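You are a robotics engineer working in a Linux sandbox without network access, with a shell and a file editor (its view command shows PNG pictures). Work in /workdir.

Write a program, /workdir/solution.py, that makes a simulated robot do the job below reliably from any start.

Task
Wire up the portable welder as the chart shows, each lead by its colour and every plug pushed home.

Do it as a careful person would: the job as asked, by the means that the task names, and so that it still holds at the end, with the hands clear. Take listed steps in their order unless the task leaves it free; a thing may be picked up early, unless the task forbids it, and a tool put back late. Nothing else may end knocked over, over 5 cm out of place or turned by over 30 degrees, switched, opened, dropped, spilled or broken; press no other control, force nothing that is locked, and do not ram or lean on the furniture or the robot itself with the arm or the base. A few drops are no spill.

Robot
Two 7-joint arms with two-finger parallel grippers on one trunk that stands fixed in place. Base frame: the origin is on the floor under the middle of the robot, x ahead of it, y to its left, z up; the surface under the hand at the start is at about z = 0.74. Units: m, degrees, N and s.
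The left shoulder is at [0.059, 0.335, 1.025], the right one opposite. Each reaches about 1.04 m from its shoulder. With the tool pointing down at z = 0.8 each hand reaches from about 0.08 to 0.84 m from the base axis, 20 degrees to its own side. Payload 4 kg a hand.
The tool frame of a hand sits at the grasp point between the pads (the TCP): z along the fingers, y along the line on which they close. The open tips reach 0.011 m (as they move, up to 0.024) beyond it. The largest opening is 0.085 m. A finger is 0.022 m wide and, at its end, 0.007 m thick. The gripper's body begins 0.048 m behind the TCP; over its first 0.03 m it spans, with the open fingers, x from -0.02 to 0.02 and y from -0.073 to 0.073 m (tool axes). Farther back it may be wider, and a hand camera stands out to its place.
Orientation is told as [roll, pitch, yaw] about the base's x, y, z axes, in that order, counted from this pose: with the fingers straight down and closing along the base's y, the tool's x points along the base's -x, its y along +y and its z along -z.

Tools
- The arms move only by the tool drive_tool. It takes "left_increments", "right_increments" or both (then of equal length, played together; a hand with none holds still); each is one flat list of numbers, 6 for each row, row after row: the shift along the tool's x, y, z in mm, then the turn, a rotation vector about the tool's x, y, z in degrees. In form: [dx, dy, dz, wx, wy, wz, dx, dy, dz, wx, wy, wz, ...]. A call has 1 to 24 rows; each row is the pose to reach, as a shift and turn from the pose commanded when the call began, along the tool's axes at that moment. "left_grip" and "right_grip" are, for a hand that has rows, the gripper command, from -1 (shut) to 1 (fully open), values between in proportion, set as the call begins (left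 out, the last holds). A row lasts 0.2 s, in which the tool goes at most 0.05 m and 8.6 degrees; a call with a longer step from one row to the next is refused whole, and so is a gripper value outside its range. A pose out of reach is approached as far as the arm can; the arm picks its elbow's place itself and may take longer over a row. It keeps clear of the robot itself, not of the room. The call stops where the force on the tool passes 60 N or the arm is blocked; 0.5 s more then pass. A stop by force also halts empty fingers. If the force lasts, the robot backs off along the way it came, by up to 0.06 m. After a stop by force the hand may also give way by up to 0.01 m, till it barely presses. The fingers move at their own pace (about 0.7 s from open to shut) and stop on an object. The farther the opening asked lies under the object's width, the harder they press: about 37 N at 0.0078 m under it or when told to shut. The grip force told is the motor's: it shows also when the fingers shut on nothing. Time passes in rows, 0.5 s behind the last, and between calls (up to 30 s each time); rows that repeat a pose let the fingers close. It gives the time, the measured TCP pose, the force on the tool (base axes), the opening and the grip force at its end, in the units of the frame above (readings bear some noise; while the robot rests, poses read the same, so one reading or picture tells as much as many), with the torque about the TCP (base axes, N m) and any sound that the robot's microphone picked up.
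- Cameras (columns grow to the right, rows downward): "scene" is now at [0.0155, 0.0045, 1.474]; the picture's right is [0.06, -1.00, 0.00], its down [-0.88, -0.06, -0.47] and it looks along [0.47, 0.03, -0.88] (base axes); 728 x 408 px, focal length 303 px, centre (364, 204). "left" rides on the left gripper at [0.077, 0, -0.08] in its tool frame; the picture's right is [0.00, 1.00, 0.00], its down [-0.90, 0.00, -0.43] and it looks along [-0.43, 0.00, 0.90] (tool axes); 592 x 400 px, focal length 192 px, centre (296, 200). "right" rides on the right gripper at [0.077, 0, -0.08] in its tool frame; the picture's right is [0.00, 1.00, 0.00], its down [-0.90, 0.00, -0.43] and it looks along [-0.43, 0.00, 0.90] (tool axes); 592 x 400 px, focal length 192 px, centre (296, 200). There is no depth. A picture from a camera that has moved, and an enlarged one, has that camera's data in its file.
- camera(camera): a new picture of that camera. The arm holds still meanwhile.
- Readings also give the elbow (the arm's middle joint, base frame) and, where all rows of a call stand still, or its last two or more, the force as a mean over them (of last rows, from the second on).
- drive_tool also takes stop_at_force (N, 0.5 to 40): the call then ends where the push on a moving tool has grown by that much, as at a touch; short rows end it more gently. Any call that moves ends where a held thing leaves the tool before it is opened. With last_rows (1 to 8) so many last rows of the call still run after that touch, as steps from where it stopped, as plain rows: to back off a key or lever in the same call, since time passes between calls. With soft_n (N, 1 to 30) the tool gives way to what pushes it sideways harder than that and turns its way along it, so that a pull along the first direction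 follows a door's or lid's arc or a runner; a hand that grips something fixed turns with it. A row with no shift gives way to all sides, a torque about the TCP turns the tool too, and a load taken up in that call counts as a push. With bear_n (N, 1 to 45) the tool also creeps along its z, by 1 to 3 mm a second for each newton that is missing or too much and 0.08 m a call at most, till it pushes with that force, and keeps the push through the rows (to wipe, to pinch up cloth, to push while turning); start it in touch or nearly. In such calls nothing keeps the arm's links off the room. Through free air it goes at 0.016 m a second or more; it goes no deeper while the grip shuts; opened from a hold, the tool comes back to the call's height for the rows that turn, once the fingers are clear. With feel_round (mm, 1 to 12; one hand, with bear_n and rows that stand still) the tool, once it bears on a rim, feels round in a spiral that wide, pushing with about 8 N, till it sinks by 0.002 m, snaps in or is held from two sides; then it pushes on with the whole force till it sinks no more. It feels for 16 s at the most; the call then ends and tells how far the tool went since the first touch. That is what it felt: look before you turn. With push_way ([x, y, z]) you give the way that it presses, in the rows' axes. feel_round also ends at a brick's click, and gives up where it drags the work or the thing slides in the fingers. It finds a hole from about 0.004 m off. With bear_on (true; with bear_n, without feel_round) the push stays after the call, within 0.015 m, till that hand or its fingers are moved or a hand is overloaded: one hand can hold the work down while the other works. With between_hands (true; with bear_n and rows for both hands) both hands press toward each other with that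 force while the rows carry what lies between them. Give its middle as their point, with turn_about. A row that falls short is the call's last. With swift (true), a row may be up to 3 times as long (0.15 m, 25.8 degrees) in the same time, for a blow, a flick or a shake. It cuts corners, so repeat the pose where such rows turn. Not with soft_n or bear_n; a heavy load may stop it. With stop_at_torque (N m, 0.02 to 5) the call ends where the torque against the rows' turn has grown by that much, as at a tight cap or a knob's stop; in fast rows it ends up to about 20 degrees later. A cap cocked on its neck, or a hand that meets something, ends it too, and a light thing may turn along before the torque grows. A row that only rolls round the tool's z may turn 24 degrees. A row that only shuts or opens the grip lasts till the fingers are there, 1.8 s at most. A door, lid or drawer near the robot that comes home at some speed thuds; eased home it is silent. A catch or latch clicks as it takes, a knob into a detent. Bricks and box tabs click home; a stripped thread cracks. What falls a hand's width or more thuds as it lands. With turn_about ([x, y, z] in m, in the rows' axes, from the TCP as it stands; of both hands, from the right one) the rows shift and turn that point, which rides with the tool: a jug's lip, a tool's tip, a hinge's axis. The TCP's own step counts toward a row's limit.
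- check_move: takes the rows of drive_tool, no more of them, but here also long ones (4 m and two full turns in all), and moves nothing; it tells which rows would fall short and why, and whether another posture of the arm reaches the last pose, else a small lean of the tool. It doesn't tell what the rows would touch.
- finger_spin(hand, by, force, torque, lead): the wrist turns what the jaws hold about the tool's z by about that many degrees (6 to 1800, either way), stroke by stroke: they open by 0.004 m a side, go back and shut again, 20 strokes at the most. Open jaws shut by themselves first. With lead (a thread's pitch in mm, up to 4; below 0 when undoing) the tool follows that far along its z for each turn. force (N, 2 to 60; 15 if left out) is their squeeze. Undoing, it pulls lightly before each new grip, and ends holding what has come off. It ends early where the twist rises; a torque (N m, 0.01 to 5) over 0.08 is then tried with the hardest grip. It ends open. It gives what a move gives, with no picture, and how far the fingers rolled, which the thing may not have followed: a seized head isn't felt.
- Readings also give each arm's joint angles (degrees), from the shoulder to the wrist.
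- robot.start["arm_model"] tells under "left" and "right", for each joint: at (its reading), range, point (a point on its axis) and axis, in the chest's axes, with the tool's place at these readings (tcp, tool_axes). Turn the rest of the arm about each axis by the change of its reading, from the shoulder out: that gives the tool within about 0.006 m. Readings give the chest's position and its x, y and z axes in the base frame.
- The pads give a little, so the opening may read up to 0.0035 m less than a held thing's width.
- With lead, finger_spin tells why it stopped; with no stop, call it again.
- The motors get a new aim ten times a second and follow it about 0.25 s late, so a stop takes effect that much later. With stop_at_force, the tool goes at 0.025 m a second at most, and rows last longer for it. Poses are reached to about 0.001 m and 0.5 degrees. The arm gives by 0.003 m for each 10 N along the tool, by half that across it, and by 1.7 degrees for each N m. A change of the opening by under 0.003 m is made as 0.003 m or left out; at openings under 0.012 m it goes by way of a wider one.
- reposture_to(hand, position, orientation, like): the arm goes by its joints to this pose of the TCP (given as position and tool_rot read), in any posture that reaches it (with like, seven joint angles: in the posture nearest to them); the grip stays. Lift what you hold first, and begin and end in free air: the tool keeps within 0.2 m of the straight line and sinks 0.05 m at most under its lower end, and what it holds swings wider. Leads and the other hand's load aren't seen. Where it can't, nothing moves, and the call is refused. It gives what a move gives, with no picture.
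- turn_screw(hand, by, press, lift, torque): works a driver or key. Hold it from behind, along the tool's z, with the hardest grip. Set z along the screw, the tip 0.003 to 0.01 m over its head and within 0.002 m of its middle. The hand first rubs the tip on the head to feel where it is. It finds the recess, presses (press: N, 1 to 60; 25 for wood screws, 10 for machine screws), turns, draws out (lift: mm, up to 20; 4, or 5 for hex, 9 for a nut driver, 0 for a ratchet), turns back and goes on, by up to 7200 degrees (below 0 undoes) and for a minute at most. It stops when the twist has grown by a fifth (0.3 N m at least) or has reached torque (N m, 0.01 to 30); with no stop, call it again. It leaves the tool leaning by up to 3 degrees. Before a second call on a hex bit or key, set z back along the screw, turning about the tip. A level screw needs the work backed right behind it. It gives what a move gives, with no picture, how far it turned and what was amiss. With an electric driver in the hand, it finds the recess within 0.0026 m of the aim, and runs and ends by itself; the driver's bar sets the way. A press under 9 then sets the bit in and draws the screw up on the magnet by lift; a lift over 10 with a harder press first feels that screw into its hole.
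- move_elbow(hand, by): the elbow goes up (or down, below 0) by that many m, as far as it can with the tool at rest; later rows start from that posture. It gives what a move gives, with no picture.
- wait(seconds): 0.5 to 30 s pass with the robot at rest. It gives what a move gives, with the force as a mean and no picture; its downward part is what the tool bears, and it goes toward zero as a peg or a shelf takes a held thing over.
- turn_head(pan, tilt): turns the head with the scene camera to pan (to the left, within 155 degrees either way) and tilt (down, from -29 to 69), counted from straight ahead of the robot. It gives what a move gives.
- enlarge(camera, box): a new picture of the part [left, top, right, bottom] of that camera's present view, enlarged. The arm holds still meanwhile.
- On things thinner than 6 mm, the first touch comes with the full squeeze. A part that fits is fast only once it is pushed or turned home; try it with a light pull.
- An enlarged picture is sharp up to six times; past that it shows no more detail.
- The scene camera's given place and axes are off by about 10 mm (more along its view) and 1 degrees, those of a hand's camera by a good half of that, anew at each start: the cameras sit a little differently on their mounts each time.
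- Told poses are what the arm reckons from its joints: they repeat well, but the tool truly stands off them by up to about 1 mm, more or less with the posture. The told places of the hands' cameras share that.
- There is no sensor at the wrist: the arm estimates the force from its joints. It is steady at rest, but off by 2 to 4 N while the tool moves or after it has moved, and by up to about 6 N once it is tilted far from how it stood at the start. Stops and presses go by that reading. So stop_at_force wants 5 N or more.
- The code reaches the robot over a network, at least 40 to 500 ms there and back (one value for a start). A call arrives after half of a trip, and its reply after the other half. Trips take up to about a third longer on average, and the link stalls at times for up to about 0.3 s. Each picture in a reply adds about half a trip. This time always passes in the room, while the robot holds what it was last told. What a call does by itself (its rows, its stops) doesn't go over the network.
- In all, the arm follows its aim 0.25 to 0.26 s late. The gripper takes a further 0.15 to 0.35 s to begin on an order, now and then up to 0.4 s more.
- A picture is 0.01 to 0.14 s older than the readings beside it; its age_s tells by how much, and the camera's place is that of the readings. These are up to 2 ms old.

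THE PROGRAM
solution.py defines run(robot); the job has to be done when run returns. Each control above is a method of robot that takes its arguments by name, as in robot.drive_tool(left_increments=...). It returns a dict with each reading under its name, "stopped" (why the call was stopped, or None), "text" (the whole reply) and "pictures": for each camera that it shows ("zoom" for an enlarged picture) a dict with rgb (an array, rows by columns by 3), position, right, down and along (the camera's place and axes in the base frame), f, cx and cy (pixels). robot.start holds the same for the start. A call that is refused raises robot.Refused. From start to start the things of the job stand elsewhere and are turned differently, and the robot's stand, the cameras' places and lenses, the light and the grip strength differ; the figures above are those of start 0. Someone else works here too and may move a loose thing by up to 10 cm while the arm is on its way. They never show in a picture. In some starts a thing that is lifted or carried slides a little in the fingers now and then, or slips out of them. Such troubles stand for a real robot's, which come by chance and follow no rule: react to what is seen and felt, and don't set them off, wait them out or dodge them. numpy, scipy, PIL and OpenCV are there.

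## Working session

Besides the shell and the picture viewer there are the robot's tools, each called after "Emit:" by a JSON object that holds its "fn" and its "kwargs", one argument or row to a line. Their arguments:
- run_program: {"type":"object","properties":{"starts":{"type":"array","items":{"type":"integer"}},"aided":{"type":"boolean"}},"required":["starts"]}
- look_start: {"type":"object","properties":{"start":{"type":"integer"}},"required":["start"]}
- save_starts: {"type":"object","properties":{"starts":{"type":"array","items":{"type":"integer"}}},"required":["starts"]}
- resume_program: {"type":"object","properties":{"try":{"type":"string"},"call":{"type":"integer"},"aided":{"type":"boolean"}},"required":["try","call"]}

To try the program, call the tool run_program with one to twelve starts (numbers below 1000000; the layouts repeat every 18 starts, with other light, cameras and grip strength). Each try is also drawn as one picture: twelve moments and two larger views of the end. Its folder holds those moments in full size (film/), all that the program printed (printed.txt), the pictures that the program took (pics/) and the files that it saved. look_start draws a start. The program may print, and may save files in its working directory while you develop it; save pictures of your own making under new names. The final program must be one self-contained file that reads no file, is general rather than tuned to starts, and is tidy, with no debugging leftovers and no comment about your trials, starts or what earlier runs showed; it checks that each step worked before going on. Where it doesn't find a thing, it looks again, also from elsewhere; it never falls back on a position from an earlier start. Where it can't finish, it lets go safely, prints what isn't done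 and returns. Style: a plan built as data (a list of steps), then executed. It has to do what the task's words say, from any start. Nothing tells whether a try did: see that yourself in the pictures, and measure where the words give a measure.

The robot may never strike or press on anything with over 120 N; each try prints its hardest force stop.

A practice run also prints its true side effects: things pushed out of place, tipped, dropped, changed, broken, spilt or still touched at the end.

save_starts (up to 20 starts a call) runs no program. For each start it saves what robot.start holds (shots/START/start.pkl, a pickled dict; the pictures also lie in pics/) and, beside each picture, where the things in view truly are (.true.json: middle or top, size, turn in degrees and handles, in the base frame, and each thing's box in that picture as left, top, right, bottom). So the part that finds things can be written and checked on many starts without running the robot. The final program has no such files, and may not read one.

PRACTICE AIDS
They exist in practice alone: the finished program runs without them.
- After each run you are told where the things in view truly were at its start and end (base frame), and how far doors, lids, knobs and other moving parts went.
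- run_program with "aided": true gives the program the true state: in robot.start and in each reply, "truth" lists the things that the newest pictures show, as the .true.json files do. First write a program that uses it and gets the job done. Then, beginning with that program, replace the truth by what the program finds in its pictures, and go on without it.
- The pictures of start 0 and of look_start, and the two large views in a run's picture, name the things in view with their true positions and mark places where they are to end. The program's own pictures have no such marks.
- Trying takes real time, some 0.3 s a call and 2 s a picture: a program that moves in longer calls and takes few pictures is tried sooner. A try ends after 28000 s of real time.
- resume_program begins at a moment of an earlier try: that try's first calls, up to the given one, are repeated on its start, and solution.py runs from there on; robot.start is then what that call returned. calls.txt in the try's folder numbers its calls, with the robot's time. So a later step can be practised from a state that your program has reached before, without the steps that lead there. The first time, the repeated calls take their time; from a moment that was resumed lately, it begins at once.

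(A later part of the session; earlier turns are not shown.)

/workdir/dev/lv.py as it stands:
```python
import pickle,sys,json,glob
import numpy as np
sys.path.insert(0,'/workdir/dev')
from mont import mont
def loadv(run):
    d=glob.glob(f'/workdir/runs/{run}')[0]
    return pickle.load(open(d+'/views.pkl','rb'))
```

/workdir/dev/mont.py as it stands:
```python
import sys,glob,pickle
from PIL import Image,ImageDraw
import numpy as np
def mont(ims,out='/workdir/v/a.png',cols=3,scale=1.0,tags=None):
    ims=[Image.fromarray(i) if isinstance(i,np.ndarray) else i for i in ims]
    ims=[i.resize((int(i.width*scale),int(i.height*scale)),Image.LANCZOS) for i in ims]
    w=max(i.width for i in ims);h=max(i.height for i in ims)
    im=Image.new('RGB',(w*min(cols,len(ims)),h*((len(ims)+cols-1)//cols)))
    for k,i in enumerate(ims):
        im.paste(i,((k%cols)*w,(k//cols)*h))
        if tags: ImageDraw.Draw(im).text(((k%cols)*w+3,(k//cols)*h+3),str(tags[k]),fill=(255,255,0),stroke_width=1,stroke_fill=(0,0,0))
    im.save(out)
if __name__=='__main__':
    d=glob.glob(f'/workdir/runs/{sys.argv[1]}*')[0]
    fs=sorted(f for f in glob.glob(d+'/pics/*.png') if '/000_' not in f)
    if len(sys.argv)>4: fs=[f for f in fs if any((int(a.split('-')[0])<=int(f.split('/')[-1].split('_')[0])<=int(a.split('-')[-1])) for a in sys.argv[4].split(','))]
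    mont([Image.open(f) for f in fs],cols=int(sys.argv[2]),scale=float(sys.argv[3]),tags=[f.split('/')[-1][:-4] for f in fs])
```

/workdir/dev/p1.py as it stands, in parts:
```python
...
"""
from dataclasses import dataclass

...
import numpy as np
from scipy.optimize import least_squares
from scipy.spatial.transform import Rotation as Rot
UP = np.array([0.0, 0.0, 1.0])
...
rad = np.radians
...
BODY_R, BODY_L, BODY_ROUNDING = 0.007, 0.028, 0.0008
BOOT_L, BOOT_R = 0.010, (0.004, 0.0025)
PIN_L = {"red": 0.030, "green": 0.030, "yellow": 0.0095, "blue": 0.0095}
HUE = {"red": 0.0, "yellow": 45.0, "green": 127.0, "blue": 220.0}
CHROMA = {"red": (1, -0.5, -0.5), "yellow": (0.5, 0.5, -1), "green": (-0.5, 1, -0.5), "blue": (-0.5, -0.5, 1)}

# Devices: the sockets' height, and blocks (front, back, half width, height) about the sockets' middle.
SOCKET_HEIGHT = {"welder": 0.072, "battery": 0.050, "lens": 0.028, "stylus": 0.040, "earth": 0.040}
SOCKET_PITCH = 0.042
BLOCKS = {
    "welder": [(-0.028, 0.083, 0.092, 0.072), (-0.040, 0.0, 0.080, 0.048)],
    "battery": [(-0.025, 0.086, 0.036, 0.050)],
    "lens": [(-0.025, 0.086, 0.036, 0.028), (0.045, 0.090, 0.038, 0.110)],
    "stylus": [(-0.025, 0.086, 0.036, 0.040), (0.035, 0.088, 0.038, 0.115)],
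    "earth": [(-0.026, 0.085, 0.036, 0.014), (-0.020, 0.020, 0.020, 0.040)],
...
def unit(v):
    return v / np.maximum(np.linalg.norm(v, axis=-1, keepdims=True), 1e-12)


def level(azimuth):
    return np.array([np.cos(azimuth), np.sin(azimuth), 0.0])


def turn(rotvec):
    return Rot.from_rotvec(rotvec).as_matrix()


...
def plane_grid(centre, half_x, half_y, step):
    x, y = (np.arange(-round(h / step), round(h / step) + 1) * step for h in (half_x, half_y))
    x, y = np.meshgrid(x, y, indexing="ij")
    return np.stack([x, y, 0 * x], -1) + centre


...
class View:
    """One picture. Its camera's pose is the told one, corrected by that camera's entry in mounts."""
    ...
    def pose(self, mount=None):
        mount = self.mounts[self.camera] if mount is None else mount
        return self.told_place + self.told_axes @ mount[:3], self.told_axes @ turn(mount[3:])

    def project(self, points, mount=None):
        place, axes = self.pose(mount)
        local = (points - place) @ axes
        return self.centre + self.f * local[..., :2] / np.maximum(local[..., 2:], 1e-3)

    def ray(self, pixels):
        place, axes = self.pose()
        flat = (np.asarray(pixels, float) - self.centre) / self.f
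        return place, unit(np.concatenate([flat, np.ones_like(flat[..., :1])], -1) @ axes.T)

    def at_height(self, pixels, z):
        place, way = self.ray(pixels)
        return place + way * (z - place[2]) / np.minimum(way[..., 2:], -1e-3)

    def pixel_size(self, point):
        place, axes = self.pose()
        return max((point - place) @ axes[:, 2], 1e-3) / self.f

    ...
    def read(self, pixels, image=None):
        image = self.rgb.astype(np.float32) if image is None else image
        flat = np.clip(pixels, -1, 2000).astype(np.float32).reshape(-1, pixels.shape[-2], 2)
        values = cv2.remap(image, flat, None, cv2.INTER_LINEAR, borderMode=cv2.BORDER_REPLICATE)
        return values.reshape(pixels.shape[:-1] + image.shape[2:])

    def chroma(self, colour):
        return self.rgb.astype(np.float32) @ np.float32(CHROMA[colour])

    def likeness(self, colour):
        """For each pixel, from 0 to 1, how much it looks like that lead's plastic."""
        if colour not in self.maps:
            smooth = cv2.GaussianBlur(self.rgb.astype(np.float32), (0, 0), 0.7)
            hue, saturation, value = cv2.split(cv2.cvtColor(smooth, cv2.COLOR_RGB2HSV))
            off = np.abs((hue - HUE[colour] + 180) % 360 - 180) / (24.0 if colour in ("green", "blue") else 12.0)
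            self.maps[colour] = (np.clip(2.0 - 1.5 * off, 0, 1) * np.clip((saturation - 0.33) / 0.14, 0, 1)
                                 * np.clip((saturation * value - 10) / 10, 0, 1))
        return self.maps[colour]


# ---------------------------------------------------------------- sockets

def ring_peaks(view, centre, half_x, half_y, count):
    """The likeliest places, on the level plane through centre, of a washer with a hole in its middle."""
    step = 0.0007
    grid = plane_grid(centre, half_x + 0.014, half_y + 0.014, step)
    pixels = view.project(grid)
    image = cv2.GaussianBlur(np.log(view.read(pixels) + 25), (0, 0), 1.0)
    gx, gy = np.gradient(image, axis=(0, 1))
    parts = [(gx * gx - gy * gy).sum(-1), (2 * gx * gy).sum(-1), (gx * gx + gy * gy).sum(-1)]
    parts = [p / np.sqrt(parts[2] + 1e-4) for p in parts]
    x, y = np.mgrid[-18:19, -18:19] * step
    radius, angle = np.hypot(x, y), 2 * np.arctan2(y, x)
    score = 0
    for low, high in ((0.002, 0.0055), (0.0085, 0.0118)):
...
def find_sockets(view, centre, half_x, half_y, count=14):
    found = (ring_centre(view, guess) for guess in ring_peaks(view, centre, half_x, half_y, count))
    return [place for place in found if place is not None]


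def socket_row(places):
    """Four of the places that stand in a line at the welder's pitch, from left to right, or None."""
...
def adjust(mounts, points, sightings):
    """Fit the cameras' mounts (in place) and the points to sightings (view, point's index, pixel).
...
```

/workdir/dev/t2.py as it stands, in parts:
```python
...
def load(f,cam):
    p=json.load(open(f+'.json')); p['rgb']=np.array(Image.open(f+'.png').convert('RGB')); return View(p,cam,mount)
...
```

View /workdir/v/a.png

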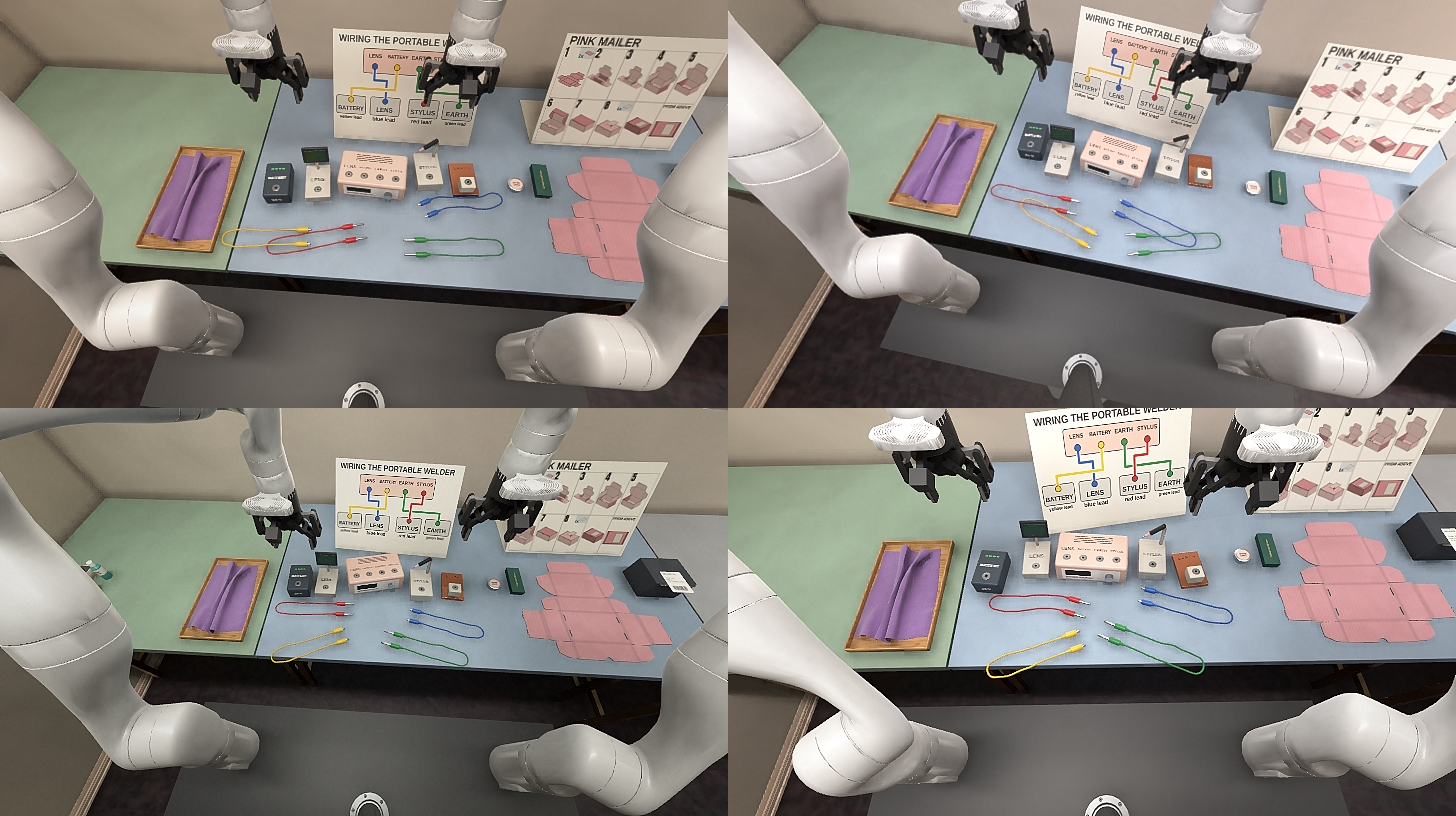

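```bash
cd /workdir/dev; python3 - <<'E'
s=open('p1.py').read()
s=s.replace('''PIN_L = {"red": 0.030, "green": 0.030, "yellow": 0.0095, "blue": 0.0095}
HUE = {"red": 0.0, "yellow": 45.0, "green": 127.0, "blue": 220.0}
CHROMA = {"red": (1, -0.5, -0.5), "yellow": (0.5, 0.5, -1), "green": (-0.5, 1, -0.5), "blue": (-0.5, -0.5, 1)}
''','''PIN_L = {"battery": 0.0095, "lens": 0.0095, "stylus": 0.030, "earth": 0.030}
HUE = {"red": 0.0, "yellow": 45.0, "green": 127.0, "blue": 220.0}
''')
s=s.replace('''    def chroma(self, colour):
        return self.rgb.astype(np.float32) @ np.float32(CHROMA[colour])

''','')
s=s.replace('''        return self.maps[colour]
''','''        return self.maps[colour]

    def coloured(self, points, colour):
        """The likeness at points in space; zero outside the picture."""
        pixels = np.rint(self.project(points)).astype(int)
        inside = self.inside(pixels)
        pixels[~inside] = 0
        return self.likeness(colour)[pixels[..., 1], pixels[..., 0]] * inside

    def blobs(self, colour):
        """The pixels in the middle of patches of that colour, and the patches' half widths."""
        mask = cv2.morphologyEx((self.likeness(colour) > 0.5).astype(np.uint8), cv2.MORPH_CLOSE, np.ones((3, 3)))
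        width = cv2.GaussianBlur(cv2.distanceTransform(mask, cv2.DIST_L2, 5), (0, 0), 1.2)
        rows, columns = np.nonzero((width == cv2.dilate(width, np.ones((9, 9)))) & (width > 1.5))
        order = np.argsort(-width[rows, columns])
        return np.stack([columns, rows], 1)[order].astype(float), width[rows, columns][order]
''')
open('p1.py','w').write(s)
E
cat > p2.py <<'E'


# ---------------------------------------------------------------- plugs

@dataclass
class Plug:
    """The middle of a plug's body and the way that its pin points."""
    colour: str
    centre: np.ndarray
    way: np.ndarray

    def at(self, along):
        return self.centre + np.multiply.outer(along, self.way)

    def seen_from(self, pose):
        return Plug(self.colour, (self.centre - pose[0]) @ pose[1], self.way @ pose[1])

    def carried_to(self, pose):
        return Plug(self.colour, pose[0] + pose[1] @ self.centre, pose[1] @ self.way)


def across(way):
    """Two unit vectors at right angles to way and to each other; the first is level."""
    first = unit(np.cross(way, UP) + [0.0, 1e-9, 0.0])
    return first, np.cross(way, first)


def all_ways(pitches, step=15):
    return np.array([np.cos(rad(p)) * level(a) + np.sin(rad(p)) * UP for p in pitches
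                     for a in np.linspace(0, 2 * np.pi, max(1, round(360 * np.cos(rad(p)) / step)), endpoint=False)])


def resemblance(view, colour, centres, ways):
    """For many poses, how well a plug's body and boot would explain the picture: up to 1."""
    sight = unit(centres - view.pose()[0])
    side = unit(np.cross(ways, sight))
    ahead, end_on = np.cross(sight, side), np.abs((ways * sight).sum(-1, keepdims=True))

    def mean(spots, extra=0.0):
        along, aside = 0.001 * np.array(spots).T[..., None]
        return view.coloured((centres + extra)[:, None] + along * ways[:, None] + aside * side[:, None], colour).mean(1)

    body = mean([(s, t) for s in (-11.5, -4, 4, 11.5) for t in (-4.8, 0, 4.8)])
    boot = mean([(-17, 0), (-20, 0), (-23, 0)], -ahead * 0.002 * end_on)
    beside = mean([(s, t) for s in (-10, 0, 10) for t in (-10.5, 10.5)])
    before = mean([(14, -4), (14, 0), (14, 4)], ahead * (0.003 + BODY_R * end_on))
    behind = mean([(-14, -6.5), (-14, 6.5)], -ahead * (0.005 + BODY_R * end_on))
    return body * (0.7 + 0.3 * boot) - 0.6 * beside - 0.3 * before - 0.2 * behind


def agreement(views, colour, centres, ways):
    """The resemblance over several pictures; the best two count most, as others may be blocked."""
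    scores = -np.sort(-np.clip([resemblance(view, colour, centres, ways) for view in views], 0, 1), axis=0)
    return scores[0] if len(views) == 1 else (scores[0] + scores[1]) / 2 + 0.1 * scores[2:].sum(0)


def best_pose(views, colour, centres, ways):
    centres, ways = np.repeat(centres, len(ways), 0), np.tile(ways, (len(centres), 1))
    scores = agreement(views, colour, centres, ways)
    return Plug(colour, centres[scores.argmax()], ways[scores.argmax()]), scores.max()


def outline(view, plug):
    """Points on the silhouette of the body and the boot, and its outward normals in the picture."""
    first, second = across(plug.way)
    angles = np.linspace(0, 2 * np.pi, 48, endpoint=False)[:, None]
    circle, end = np.cos(angles) * first + np.sin(angles) * second, BODY_L / 2
    parts = ([(s * (end - a), BODY_R - b) for s in (-1, 1) for a, b in ((0, BODY_ROUNDING), (BODY_ROUNDING, 0))],
             [(-end, BOOT_R[0]), (-end - BOOT_L, BOOT_R[1])],
             [(-end - BOOT_L + 0.001, 0.003), (-end - BOOT_L - 0.02, 0.005)])
    hulls = []
    for rings in parts:
        points = np.concatenate([plug.at(along) + radius * circle for along, radius in rings])
        hulls.append(points[cv2.convexHull(view.project(points).astype(np.float32), returnPoints=False)[:, 0]])
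    shapes, size = [view.project(hull).astype(np.float32) for hull in hulls], view.pixel_size(plug.centre)
    points, normals = [], []
    for part in (0, 1):
        sides = np.roll(shapes[part], -1, 0) - shapes[part]
        lengths = np.linalg.norm(sides, axis=1) + 1e-9
        for distance in np.arange(0, lengths.sum() - 1e-3, 0.001 / size):
            i = np.searchsorted(np.cumsum(lengths), distance, side="right")
            t = (distance - lengths[:i].sum()) / lengths[i]
            pixel = tuple(map(float, shapes[part][i] + t * sides[i]))
            if all(cv2.pointPolygonTest(shapes[k], pixel, True) < -0.0005 / size for k in range(3) if k != part):
                points.append((1 - t) * hulls[part][i] + t * hulls[part][(i + 1) % len(sides)])
                normals.append(np.array([sides[i][1], -sides[i][0]]) / lengths[i])
    return np.array(points), np.array(normals)


def edge_offsets(view, colour, pixels, normals, reach):
    """How far along each normal the coloured patch ends, in pixels, and whether it ends there at all."""
    steps = np.arange(-round(2 * reach) - 6, round(2 * reach) + 7) / 2
    lines = pixels[:, None] + steps[:, None] * normals[:, None]
    profile, like = view.read(lines), view.read(lines, view.likeness(colour))
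    slope = np.linalg.norm(profile[:, 7:-5] - profile[:, 5:-7], axis=-1)
    drop = np.clip(np.maximum(like[:, :-12], like[:, 3:-9]) - np.minimum(like[:, 12:], like[:, 9:-3]), 0, 1)
    merit = slope * drop * np.exp(-0.5 * (steps[6:-6] / reach) ** 2)
    rows, best = np.arange(len(lines)), np.clip(merit.argmax(1), 1, slope.shape[1] - 2)
    low, middle, high = (slope[rows, best + k] for k in (-1, 0, 1))
    between_steps = np.clip(0.5 * (high - low) / np.maximum(2 * middle - low - high, 1e-3), -1, 1)
    return steps[6:-6][best] + between_steps / 2, (drop[rows, best] > 0.35) & (middle > 3) & view.inside(pixels)


def fit_plug(views, plug, expected=None, spread=None):
    """Fit the plug's outline to the edges in the pictures. Gives it, and each picture's share of matched outline.

    spread, in the base frame, is how far the centre and the way may stray from the expected plug: two 3 x 3
    matrices that turn a difference into standard deviations.
    """
    expected = expected or plug
    spread = spread or (np.eye(3) / 0.01, np.eye(3) / 0.5)
    for reach in (0.004, 0.003, 0.002, 0.0015, 0.001, 0.0008, 0.0008):
        swings = np.array(across(plug.way))
        rows = [np.c_[spread[0], np.zeros((3, 2))], np.c_[np.zeros((3, 3)), spread[1] @ np.cross(swings, plug.way).T]]
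        misses, shares = [spread[0] @ (expected.centre - plug.centre), spread[1] @ (expected.way - plug.way)], []
        for view in views:
            (points, normals), size = outline(view, plug), view.pixel_size(plug.centre)
            pixels = view.project(points)
            offsets, found = edge_offsets(view, plug.colour, pixels, normals, max(reach / size, 1.5))
            moves = list(np.eye(3)) + [np.cross(swing, points - plug.centre) for swing in swings]
            slopes = np.stack([((view.project(points + 1e-5 * m) - pixels) * normals).sum(1) / 1e-5 for m in moves], 1)
            weight = found / (1 + (offsets / max(0.4 * reach / size, 0.8)) ** 2) / (1.0 + 0.0002 / size)
            rows.append(slopes * weight[:, None])
            misses.append(offsets * weight)
            shares.append(np.mean(found & (np.abs(offsets) < 0.8 + 0.0004 / size)))
        step = np.linalg.lstsq(np.concatenate(rows), np.concatenate(misses), rcond=None)[0]
        plug = Plug(plug.colour, plug.centre + step[:3], turn(step[3:] @ swings) @ plug.way)
    return plug, np.array(shares)


def find_plugs(views, colour, table):
    """The plugs of that colour that at least two of the pictures show, the clearest first."""
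    heights, spots = table + BODY_R + np.arange(0, 0.14, 0.003), []
    for view in views:
        for pixel, width in zip(*view.blobs(colour)):
            line = view.at_height(pixel, heights[:, None])
            if 0.0033 < width * view.pixel_size(line[0]) < 0.012:
                cross = 0.003 * np.vstack([np.eye(3), -np.eye(3)])
                votes = sum(v.coloured(line[:, None] + cross, colour).mean(1) for v in views if v is not view)
                best = np.argmax(votes - 2 * (heights - table))
                if votes[best] > 0.6 and all(np.linalg.norm(line[best] - spot) > 0.005 for _, spot in spots):
                    spots.append((votes[best], line[best]))
    ways, rough = all_ways((-90, -68, -45, -22, 0, 22, 45)), []
    for _, spot in sorted(spots, key=lambda s: -s[0])[:24]:
        slides = (spot + np.multiply.outer([-0.009, -0.0045, 0, 0.0045, 0.009], ways)).reshape(-1, 3)
        scores = agreement(views, colour, slides, np.tile(ways, (5, 1)))
        rough.append((scores.max(), Plug(colour, slides[scores.argmax()], ways[scores.argmax() % len(ways)])))
    found = []
    for score, plug in sorted(rough, key=lambda r: -r[0]):
        if score > 0.45 and all(np.linalg.norm(plug.centre - other.centre) > 0.013 for _, other in found):
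            near = [view for view in views if resemblance(view, colour, plug.centre[None], plug.way[None])[0] > 0.15]
            plug, shares = fit_plug(near, plug)
            both = np.array([plug.way, -plug.way])
            scores = agreement(views, colour, np.tile(plug.centre, (2, 1)), both)
            if scores.max() > 0.55 and np.sort(shares)[-2:].sum() > 1.0:
                found.append((scores.max(), Plug(colour, plug.centre, both[scores.argmax()])))
    return [plug for _, plug in sorted(found, key=lambda f: -f[0])]
E
cat > t4.py <<'E'
from lv import *
import time
exec(open('p1.py').read()+open('p2.py').read())
def calib(V):
    M={c:np.zeros(6) for c in('scene','left','right')}
    vs=[View(v,v['cam'],M) for v in V[:13]]
    row=socket_row(find_sockets(vs[0],np.array([0.5,0,0.812]),0.2,0.3)); W=row.mean(0); S=[]
    for v in [vs[0]]+vs[3:]:
        r=socket_row(find_sockets(v,W,0.06,0.10))
        if r is None: print(' norow',vs.index(v),end=''); continue
        S+=[(v,i,v.project(p)) for i,p in enumerate(r)]
    pts,miss=adjust(M,row,S); print(' miss',np.round(1000*miss.max(),2),np.round(1000*np.sqrt((miss**2).mean()),2),'z',pts[:,2].round(4),'pitch',np.linalg.norm(np.diff(pts,axis=0),axis=1).round(4))
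    return M,vs,pts
if __name__=='__main__':
  for s in (0,7,9,13,15,17):
    V=loadv(f'008_start{s}'); t=time.time(); print(s,end=''); M,vs,pts=calib(V); t1=time.time()
    T=json.load(open(f'../shots/{s}/pics/000_scene.true.json'))
    for c in HUE:
        P=find_plugs([vs[0],vs[3],vs[4]],c,pts[:,2].mean()-0.072); out=[]
        for p in P:
            mid=p.at(0.01 if c in('red','green') else 0)
            e=min(((mid-x['centre'])*1000 for x in T if x['name']==c+' plug'),key=np.linalg.norm)
            out.append(f"{e.round(1)} pitch {np.degrees(np.arcsin(p.way[2])):.0f}")
        print('  ',c,out)
    print('   time',round(t1-t,1),round(time.time()-t1,1))
E
python3 t4.py
```

```text
0 miss 0.59 0.27 z [0.8128 0.8128 0.8128 0.8128] pitch [0.0419 0.0419 0.0419]Traceback (most recent call last):
  File "/workdir/dev/t4.py", line 22, in <module>
    e=min(((mid-x['centre'])*1000 for x in T if x['name']==c+' plug'),key=np.linalg.norm)
  File "/workdir/dev/t4.py", line 22, in <genexpr>
    e=min(((mid-x['centre'])*1000 for x in T if x['name']==c+' plug'),key=np.linalg.norm)
                                                ~^^^^^^^^
TypeError: string indices must be integers, not 'str'
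```

```bash
cd /workdir/dev; sed -i "s|T=json.load(open(f'../shots/{s}/pics/000_scene.true.json'))|T=json.load(open(f'../shots/{s}/pics/000_scene.true.json'))['things']|" t4.py; python3 t4.py
```

```text
0 miss 0.59 0.27 z [0.8128 0.8128 0.8128 0.8128] pitch [0.0419 0.0419 0.0419]
   red ['[ 0.6  0.7 -0.5] pitch -0', '[-0.1  0.2 -0.5] pitch -1']
   yellow ['[-0.7  1.5  1.2] pitch 4', '[-0.2  1.1  1.6] pitch 1']
   green ['[-0.4  0.2  0.8] pitch 2', '[  3.  -24.7   8.1] pitch 30']
   blue ['[0.4 0.6 0.2] pitch 1', '[0.2 1.3 0.2] pitch 0']
   time 2.4 0.7
7 miss 0.46 0.22 z [0.813 0.813 0.813 0.813] pitch [0.0419 0.0419 0.042 ]
   red ['[-2.2  0.2  2.6] pitch 11', '[-2.2  0.2  4.4] pitch 16']
   yellow ['[-0.4  1.5  1.3] pitch -2', '[-0.6 -1.1  0.6] pitch 0']
   green ['[ 3.5 -2.7 -7.8] pitch -43', '[-1.   1.4 -0.6] pitch -1']
   blue ['[-0.8 -0.8  0.5] pitch 4', '[-1.   0.3  0.6] pitch 2']
   time 2.0 0.6
9 miss 1.19 0.58 z [0.8121 0.812  0.8119 0.8119] pitch [0.0419 0.0419 0.042 ]
   red ['[ 0.  -0.4 -1.4] pitch -5', '[ 0.2 -0.1 -1. ] pitch -5']
   yellow ['[-0.   0.  -0.1] pitch -2', '[-0.5  1.6  0.5] pitch -5']
   green ['[-1.2  0.1  0.8] pitch 3', '[-1.4 -0.4  0.6] pitch 3']
   blue ['[-1.9  0.5  1.3] pitch 2', '[-1.3  0.6  0.6] pitch 2']
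   time 2.0 0.7
13 miss 1.48 0.69 z [0.8139 0.814  0.8141 0.8143] pitch [0.0422 0.0421 0.042 ]
   red ['[-1.4  0.4  2.6] pitch 4', '[-0.8  0.1  2.5] pitch 3']
   yellow ['[-1.3 -1.7  3.2] pitch 2', '[-0.7 -1.9  3.7] pitch 2', '[-26.2  -4.8  65.4] pitch 29', '[-30.7  -6.1  77.5] pitch 31']
   green ['[-3.  -0.9  8.7] pitch 18', '[-2.  -0.3  5.7] pitch 9']
   blue ['[ 0.3 -0.2  2.6] pitch -1', '[0.4 0.8 2.4] pitch -3']
   time 2.0 0.8
15 miss 1.43 0.63 z [0.8132 0.8133 0.8133 0.8133] pitch [0.0418 0.0418 0.0418]
   red ['[  7.8   2.5 -10.5] pitch -39', '[  7.5   2.4 -11.3] pitch -40']
   yellow ['[0.7 0.2 0.7] pitch -2', '[0.5 0.5 0.7] pitch -1']
   green ['[ 1.2  0.4 -0.2] pitch -3', '[1.1 1.1 0.5] pitch -1']
   blue ['[ 1.2 -1.   1.4] pitch 1', '[ 0.5 -0.8  1.6] pitch 2']
   time 1.9 0.6
17 miss 0.66 0.26 z [0.8128 0.8127 0.8126 0.8125] pitch [0.0421 0.0421 0.0422]
   red ['[-2.   2.1  3. ] pitch 11', '[0.1 1.5 0.1] pitch 3']
   yellow ['[-0.9  0.6  0.6] pitch 4', '[0.2 3.5 0.2] pitch 8']
   green ['[-0.7 -0.   0.7] pitch 4', '[-0.6  0.3  0.7] pitch 4']
   blue ['[ 0.   1.4 -0.1] pitch -0', '[-0.2  1.2  0.3] pitch -1']
   time 2.2 0.6
```

```bash
cd /workdir/dev; cat >> lv.py <<'E'
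import cv2
def overlay(view,plug,outline,half=0.035,size=280):
    c=view.project(plug.centre); h=half/view.pixel_size(plug.centre); k=size/2/h
    A=np.array([[k,0,size/2-k*c[0]],[0,k,size/2-k*c[1]]]); im=cv2.warpAffine(view.rgb,A,(size,size),flags=cv2.INTER_CUBIC)
    for p in view.project(outline(view,plug)[0]): cv2.circle(im,tuple(np.rint((k*p+A[:,2])*8).astype(int)),6,(255,0,255),-1,cv2.LINE_AA,3)
    return im
E
cat > t5.py <<'E'
exec(open('t4.py').read().split("if __name__")[0])
ims=[]
for s,cs in ((0,['green']),(7,['red','green']),(13,['green']),(15,['red'])):
    V=loadv(f'008_start{s}'); M,vs,pts=calib(V)
    for c in cs:
        for p in find_plugs([vs[0],vs[3],vs[4]],c,pts[:,2].mean()-0.072):
            ims+=[overlay(v,p,outline) for v in (vs[0],vs[3],vs[4])]
    if s in(13,15):
        for v in [vs[0]]+vs[3:]:
            r=socket_row(find_sockets(v,pts.mean(0),0.06,0.10)); print(v.camera,((r-pts).mean(0)*1000).round(1)[:2],end='; ')
        print()
mont(ims,cols=6)
E
python3 t5.py
```

```text
 miss 0.59 0.27 z [0.8128 0.8128 0.8128 0.8128] pitch [0.0419 0.0419 0.0419]
 miss 0.46 0.22 z [0.813 0.813 0.813 0.813] pitch [0.0419 0.0419 0.042 ]
 miss 1.48 0.69 z [0.8139 0.814  0.8141 0.8143] pitch [0.0422 0.0421 0.042 ]
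scene [ 0. -0.]; left [-0.  0.]; right [0. 0.]; left [ 0.8 -0.1]; left [ 0.1 -0.1]; left [0.8 0.5]; left [0.1 0.1]; right [-0.6 -0.5]; right [-0.3 -0. ]; right [-1.3  0.2]; right [-0.1 -0.2]; 
 miss 1.43 0.63 z [0.8132 0.8133 0.8133 0.8133] pitch [0.0418 0.0418 0.0418]
scene [ 0. -0.]; left [ 0. -0.]; right [0. 0.]; left [1.  0.8]; left [-0.1  0.2]; left [-0.2  0.2]; left [0.1 0.5]; right [ 0.2 -1.1]; right [-0.2 -0.2]; right [-0.5 -0.3]; right [ 0.2 -0.3]; 
```

View /workdir/v/a.png

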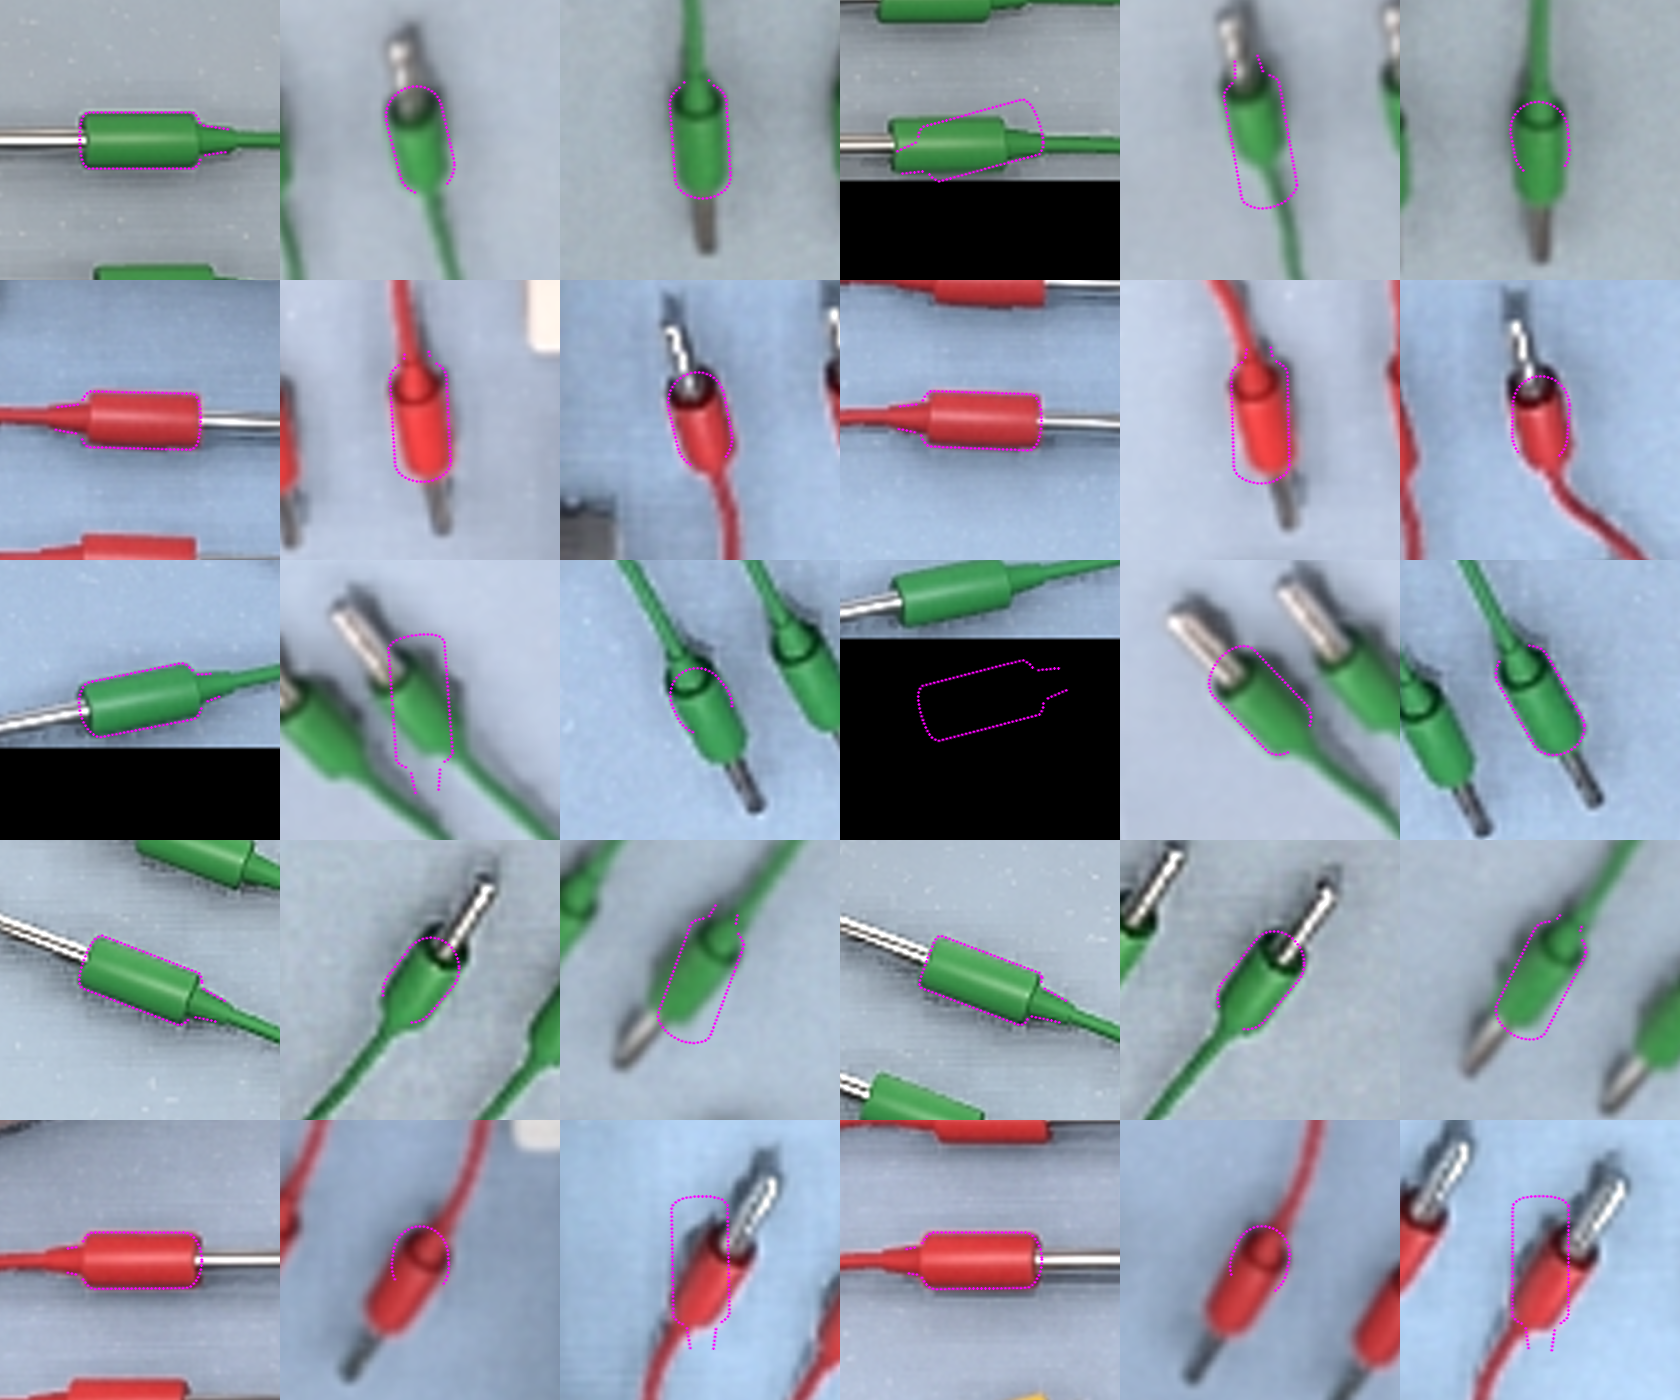

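```bash
cd /workdir/dev; python3 - <<'E'
s=open('p2.py').read()
a=s.index('def all_ways'); b=s.index('def outline')
s=s[:a]+'''def resemblance(view, colour, centres, ways):
    """For many poses, how well a plug's body and boot would explain the picture: up to 1."""
    sight = unit(centres - view.pose()[0])
    side = unit(np.cross(ways, sight))
    ahead, end_on = np.cross(sight, side), np.abs((ways * sight).sum(-1))[:, None]
    half, cap = BODY_L / 2 * np.sqrt(1.0001 - end_on ** 2), BODY_R * end_on

    def mean(spots):
        """Each spot: so many half lengths, end caps and millimetres ahead, and so many millimetres aside."""
        halves, caps, more, aside = np.array(spots).T
        along = halves * half + caps * cap + 0.001 * more
        points = centres[:, None] + along[..., None] * ahead[:, None] + 0.001 * aside[:, None] * side[:, None]
        return view.coloured(points, colour).mean(1)

    body = mean([(s, 0.6 * s, -2 * s, t) for s in (-1, -0.4, 0.4, 1) for t in (-4.8, 0, 4.8)])
    boot = mean([(-1, -1, more, 0) for more in (-1, -4, -7)])
    beside = mean([(s, 0, 0, t) for s in (-0.9, 0, 0.9) for t in (-10, 10)])
    before = mean([(1, 1, 3, 0), (1, 0.7, 3, -5), (1, 0.7, 3, 5)])
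    behind = mean([(-1, -0.5, -4, t) for t in (-6.5, 6.5)])
    return body * (0.7 + 0.3 * boot) - beside - 0.7 * before - 0.4 * behind


def agreement(views, colour, centres, ways):
    """The resemblance over several pictures; the best two count most, as others may be blocked."""
    scores = -np.sort(-np.clip([resemblance(view, colour, centres, ways) for view in views], 0, 1), axis=0)
    return scores[0] if len(views) == 1 else (scores[0] + scores[1]) / 2 + 0.25 * scores[2:3].sum(0)


def search_pose(views, plug, reach, swing, settle):
    """The pose near that of plug which agrees best with the pictures, and its score.

    settle turns tried centres and ways into possible ones, and gives a bonus for each.
    """
    random, centres, ways = np.random.default_rng(0), plug.centre[None], plug.way[None]
    for shrink, count in ((1.0, 2000), (0.5, 800), (0.25, 600), (0.12, 400)):
        parents = random.integers(len(centres), size=count)
        centres, ways, bonus = settle(centres[parents] + random.normal(0, reach * shrink, (count, 3)),
                                      unit(ways[parents] + random.normal(0, min(swing, 0.6) * shrink if shrink < 1 else swing, (count, 3))))
        scores = agreement(views, plug.colour, centres, ways)
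        best = np.argsort(-scores - bonus)[:20]
        centres, ways = centres[best], ways[best]
    return Plug(plug.colour, centres[0], ways[0]), scores[best[0]]


def above_table(table):
    """For search_pose: no plug is inside the table, and many lie flat on it."""
    def settle(centres, ways):
        flat = (np.arange(len(ways)) % 2 == 0) & (centres[:, 2] < table + 0.018)
        ways[flat] = unit(ways[flat] * [1, 1, 0])
        lowest = table + BODY_L / 2 * np.abs(ways[:, 2]) + BODY_R * np.sqrt(1.0001 - ways[:, 2] ** 2)
        centres[:, 2] = np.where(flat, lowest, np.maximum(centres[:, 2], lowest))
        return centres, ways, 0.05 * flat
    return settle


'''+s[b:]
a=s.index("    ways, rough = all_ways")
s=s[:a]+'''    rough = [search_pose(views, Plug(colour, spot, UP), 0.006, 9.0, above_table(table))
             for _, spot in sorted(spots, key=lambda s: -s[0])[:16]]
    found, tried = [], []
    for plug, score in sorted(rough, key=lambda r: -r[1]):
        if score > 0.55 and all(np.linalg.norm(plug.centre - centre) > 0.015 for centre in tried):
            tried.append(plug.centre)
            near = [view for view in views if resemblance(view, colour, plug.centre[None], plug.way[None])[0] > 0.2]
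            plug, shares = fit_plug(near, plug, spread=(np.eye(3) / 0.002, np.eye(3) / 0.1))
            if np.sort(shares)[-2:].sum() > 1.0:
                found.append(plug)
    return found
'''
open('p2.py','w').write(s)
E
cat > p2b.py <<'E'


# ---------------------------------------------------------------- the bench

def nearest_point(rays):
    """The point nearest to the rays (place, way), and its greatest distance from one of them."""
    flats = [np.eye(3) - np.outer(way, way) for _, way in rays]
    point = np.linalg.lstsq(sum(flats), sum(flat @ place for flat, (place, _) in zip(flats, rays)), rcond=None)[0]
    return point, max(np.linalg.norm(flat @ (point - place)) for flat, (place, _) in zip(flats, rays))


def device_sockets(views, row, table):
    """Sockets off the welder that two cameras or more see: a list of (place, [(view, pixel)])."""
    middle = np.r_[row.mean(0)[:2], table + SOCKET_HEIGHT["stylus"]]
    seen = [(view, view.project(place)) for view in views for place in find_sockets(view, middle, 0.16, 0.45, 20)]
    seen = [(view, pixel) for view, pixel in seen
            if np.linalg.norm(view.at_height(pixel, row[0, 2]) - row, axis=1).min() > 0.01]
    groups = []
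    for (a, at_a), (b, at_b) in combinations(seen, 2):
        place, miss = nearest_point([a.ray(at_a), b.ray(at_b)])
        if a.camera != b.camera and miss < 0.004 and abs(place[2] - middle[2]) < 0.02:
            group = [(view, pixel) for view, pixel in seen
                     if np.linalg.norm(view.project(place) - pixel) * view.pixel_size(place) < 0.005]
            groups.append((nearest_point([view.ray(pixel) for view, pixel in group])[0], group))
    kept = []
    for place, group in sorted(groups, key=lambda g: -len(g[1])):
        if all(np.linalg.norm(place - other) > 0.04 for other, _ in kept):
            kept.append((place, group))
    return kept


def name_devices(found, table):
    """Which socket is whose: told by its height, and the earth block from the stylus stand by its copper plate."""
    def copper(place, group):
        shares = []
        for view, _ in group:
            plate = view.project(plane_grid(np.r_[place[:2], table + 0.012] + [0.02, 0, 0], 0.05, 0.035, 0.004))
            hue, saturation, _ = cv2.split(cv2.cvtColor(view.read(plate), cv2.COLOR_RGB2HSV))
            shares.append(np.mean((np.abs(hue - 20) < 14) & (saturation > 0.45)))
        return np.mean(shares)

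    names = list(PIN_L)
    cost = np.array([[abs(place[2] - table - SOCKET_HEIGHT[name]) / 0.006 + ((copper(place, group) > 0.2) != (name == "earth"))
                      for place, group in found] for name in names]).reshape(len(names), -1)
    return {names[i]: found[k] for i, k in zip(*linear_sum_assignment(np.minimum(cost, 1.0))) if cost[i, k] < 1}


def device_yaw(views, device, socket, near):
    """The way, near the given one, in which the edges of the device's top run back from its front."""
    front, back, half, height = BLOCKS[device][0]
    yaws, scores = near + rad(np.arange(-45, 46, 2)), []
    for yaw in yaws:
        ahead, aside = level(yaw), level(yaw + np.pi / 2)
        top = socket + UP * (height - SOCKET_HEIGHT[device])
        edges = [(top + s * half * aside + np.outer(np.linspace(front, back, 14), ahead), aside) for s in (-1, 1)]
        edges += [(top + x * ahead + np.outer(np.linspace(-half, half, 14), aside), ahead) for x in (front, back)]
        score = 0.0
        for view in views:
            for line, normal in edges:
                pixels = view.project(line + np.multiply.outer([-0.004, -0.002, 0, 0.002, 0.004], normal)[:, None])
                shade = np.log(view.read(pixels) + 25)
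                steps = np.clip(shade[2:] - shade[:-2], -0.25, 0.25) * view.inside(pixels[2])[:, None]
                score += np.linalg.norm(steps.mean(1), axis=-1).max()
        scores.append(score)
    return yaws[np.argmax(scores)]


def read_chart(view):
    """The chart as {colour: (number of the welder's socket from the left, device)}, or None."""
    hue, saturation, value = cv2.split(cv2.cvtColor(cv2.blur(view.rgb, (3, 3)).astype(np.float32), cv2.COLOR_RGB2HSV))
    paper = cv2.blur(((saturation < 0.3) & (value > 0.62 * np.percentile(value, 95))).astype(np.float32), (41, 41))
    ends = {}
    for colour in HUE:
        mask = cv2.morphologyEx((view.likeness(colour) > 0.5).astype(np.uint8), cv2.MORPH_CLOSE, np.ones((3, 3)))
        pixels, widths = view.blobs(colour)
        pixels = [p for p in pixels if paper[int(p[1]), int(p[0])] > 0.3][:6]
        ends[colour] = [(a, b) for a, b in permutations(pixels, 2) if b[1] - a[1] > 25]
    best = (0.08, None)
    for choice in product(*ends.values()):
        dots = np.array(choice)
        orders = np.argsort(dots[..., 0], axis=0)
        rows = [dots[orders[:, k], k] for k in (0, 1)]
        uneven = max(np.abs(r - np.linspace(r[0], r[3], 4)).max() / (np.linalg.norm(r[3] - r[0]) + 1e-6) for r in rows)
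        if uneven < best[0]:
            ranks = np.argsort(orders, axis=0)
            best = (uneven, {colour: (int(top), CHART_DEVICES[bottom]) for colour, (top, bottom) in zip(ends, ranks)})
    return best[1]
E
sed -i 's/^from dataclasses import dataclass/from dataclasses import dataclass\nfrom itertools import combinations, permutations, product/; s/^from scipy.optimize import least_squares/from scipy.optimize import least_squares, linear_sum_assignment/; s/^SOCKET_PITCH = 0.042/SOCKET_PITCH = 0.042\nCHART_DEVICES = ("battery", "lens", "stylus", "earth")/' p1.py
cat > t4.py <<'E'
from lv import *
import time
exec(open('p1.py').read()+open('p2.py').read()+open('p2b.py').read())
def calib(V,verbose=True):
    M={c:np.zeros(6) for c in('scene','left','right')}
    vs=[View(v,v['cam'],M) for v in V[:13]]
    row=socket_row(find_sockets(vs[0],np.array([0.5,0,0.812]),0.2,0.3)); W=row.mean(0); S=[]
    for v in vs:
        r=socket_row(find_sockets(v,W,0.06,0.10))
        if r is None: continue
        S+=[(v,i,v.project(p)) for i,p in enumerate(r)]
    pts,miss=adjust(M,row,S); table=pts[:,2].mean()-0.072
    found=device_sockets(vs,pts,table); D=name_devices(found,table)
    for k,(p,g) in enumerate(D.values()): S+=[(v,4+k,px) for v,px in g]
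    pts,miss=adjust(M,np.r_[pts,[p for p,g in D.values()]],S)
    if verbose:
        wy=np.arctan2(*(pts[0]-pts[3])[1::-1])-np.pi/2
        print(' miss',np.round(1000*miss.max(),2),np.round(1000*np.sqrt((miss**2).mean()),2),len(found),'z',pts[:4,2].mean().round(4),[(n,len(D[n][1]),round(pts[4+k,2]-SOCKET_HEIGHT[n],4),round(np.degrees(device_yaw(vs,n,pts[4+k],wy)))) for k,n in enumerate(D)])
    return M,vs,pts
if __name__=='__main__':
  for s in (0,7,9,13,15,17):
    V=loadv(f'008_start{s}'); t=time.time(); print(s,end=''); M,vs,pts=calib(V); t1=time.time()
    T=json.load(open(f'../shots/{s}/pics/000_scene.true.json'))['things']
    print('   ',[(x['name'][:5],x['yaw']+90) for x in T if x['name'].split()[0] in PIN_L])
    for c in HUE:
        P=find_plugs([vs[0],vs[3],vs[4]],c,pts[:4,2].mean()-0.072); out=[]
        for p in P:
            mid=p.at(0.01 if c in('red','green') else 0)
            e=min(((mid-x['centre'])*1000 for x in T if x['name']==c+' plug'),key=np.linalg.norm)
            out.append(f"{e.round(1)} p{np.degrees(np.arcsin(p.way[2])):.0f}")
        print('  ',c[0],*out,end='')
    print('   time',round(t1-t,1),round(time.time()-t1,1))
E
python3 t4.py 2>&1 | sed 's/np.float64//g'
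```

```text
0 miss 1.94 0.46 5 z 0.8125 [('battery', 9, (0.739), 6), ('lens', 12, (0.7404), 8), ('stylus', 10, (0.7407), 8), ('earth', 8, (0.7405), 6)]
    [('stylu', 7.0), ('lens ', 7.0), ('batte', 6.0), ('earth', 4.0)]
   r [-0.5  0.1 -0.7] p1 [ 0.2  0.3 -0.8] p0   y [-0.6 -0.3  0.2] p1 [-1.1  0.1 -0. ] p1   g [-0.2  0.6 -0.3] p-1 [-0.3  0.1 -0.1] p-0   b [0.2 0.6 0.1] p1 [ 0.2  1.5 -0.1] p-0   time 10.4 1.0
7 miss 1.69 0.33 5 z 0.8129 [('battery', 7, (0.7399), -7), ('lens', 12, (0.7408), 3), ('stylus', 12, (0.7412), -9), ('earth', 8, (0.7411), -7)]
    [('lens ', 3.0), ('batte', -5.0), ('stylu', -8.0)]
   r [-1.2 -1.1  0.1] p0 [-0.3 -1.1  0.1] p0   y [-1.2 -0.7  0.6] p-2 [-1.  -1.5  0.6] p2   g [-0.2 -0.5  0.5] p-5 [-0.8  0.4  0. ] p-2   b [-0.8 -0.9  0.7] p1 [-1.   0.   0.6] p1   time 9.4 1.1
9 miss 1.75 0.69 5 z 0.8122 [('battery', 6, (0.7381), 0), ('lens', 9, (0.7399), 4), ('stylus', 11, (0.7407), 10), ('earth', 9, (0.7406), -6)]
    [('stylu', 9.0), ('lens ', 5.0), ('earth', -7.0)]
   r [-0.3 -0.5 -0.4] p-2 [-0.4 -0.4 -0.8] p-2   y [-0.8 -0.3  0.3] p-2 [-1.3 -0.5 -0. ] p-3   g [-0.7 -0.3 -0.4] p-1 [-0.5 -0.1 -0.3] p-2   b [-0.8  0.3  0.4] p-0 [-0.1  0.7 -0.1] p-0   time 9.5 1.4
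13 miss 5.19 1.04 4 z 0.8143 [('battery', 6, (0.7424), -7), ('lens', 9, (0.7427), -1), ('stylus', 12, (0.7424), -5), ('earth', 8, (0.7424), 7)]
    [('batte', -7.0), ('lens ', 0.0), ('earth', 7.0), ('stylu', -6.0)]
   r [-0.6  0.6  1.8] p0 [-0.   0.5  1.7] p-0   y [ 0.2 -0.7  1.7] p0 [-0.3 -0.8  1.7] p-0 [-31.7  -6.1  82.2] p50 [-24.   -3.1  61.4] p20   g [-0.5  0.3  2. ] p-0 [-0.2  0.2  2.1] p-0   b [0.3 1.3 1.8] p-1 [0.2 0.3 1.8] p-0   time 9.3 1.4
15 miss 1.87 0.68 5 z 0.813 [('battery', 7, (0.7407), -11), ('lens', 12, (0.741), 3), ('stylus', 9, (0.7408), -1), ('earth', 9, (0.7406), -7)]
    [('lens ', 2.0), ('batte', -10.0), ('earth', -7.0), ('stylu', -2.0)]
   r [0.9 0.2 0. ] p-1 [ 0.9  0.2 -0. ] p-1   y [0.2 0.1 0.2] p-1 [ 0.3  0.3 -0. ] p-1   g [0.9 0.3 0.4] p-0 [ 0.9 -0.3  0.1] p-1   b [ 1.3 -0.1  0.5] p-0 [0.5 0.8 0.5] p-1   time 9.9 1.1
17 miss 1.36 0.43 5 z 0.8128 [('battery', 7, (0.7397), 14), ('lens', 10, (0.7409), 0), ('stylus', 12, (0.7407), 4), ('earth', 9, (0.7407), -12)]
    [('stylu', 4.0), ('batte', 15.0), ('earth', -12.0)]
   r [-0.1  0.6  0.3] p2 [-0.8  0.7  0.3] p2   y [-0.5  0.2 -0.1] p2 [-0.6  1.   0.1] p-0   g [-0.1  0.6 -0.2] p-1 [-0.2  0.3 -0.1] p-1   b [0.3 1.1 0.2] p-1 [0.1 1.  0.4] p-1   time 9.5 1.0
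```

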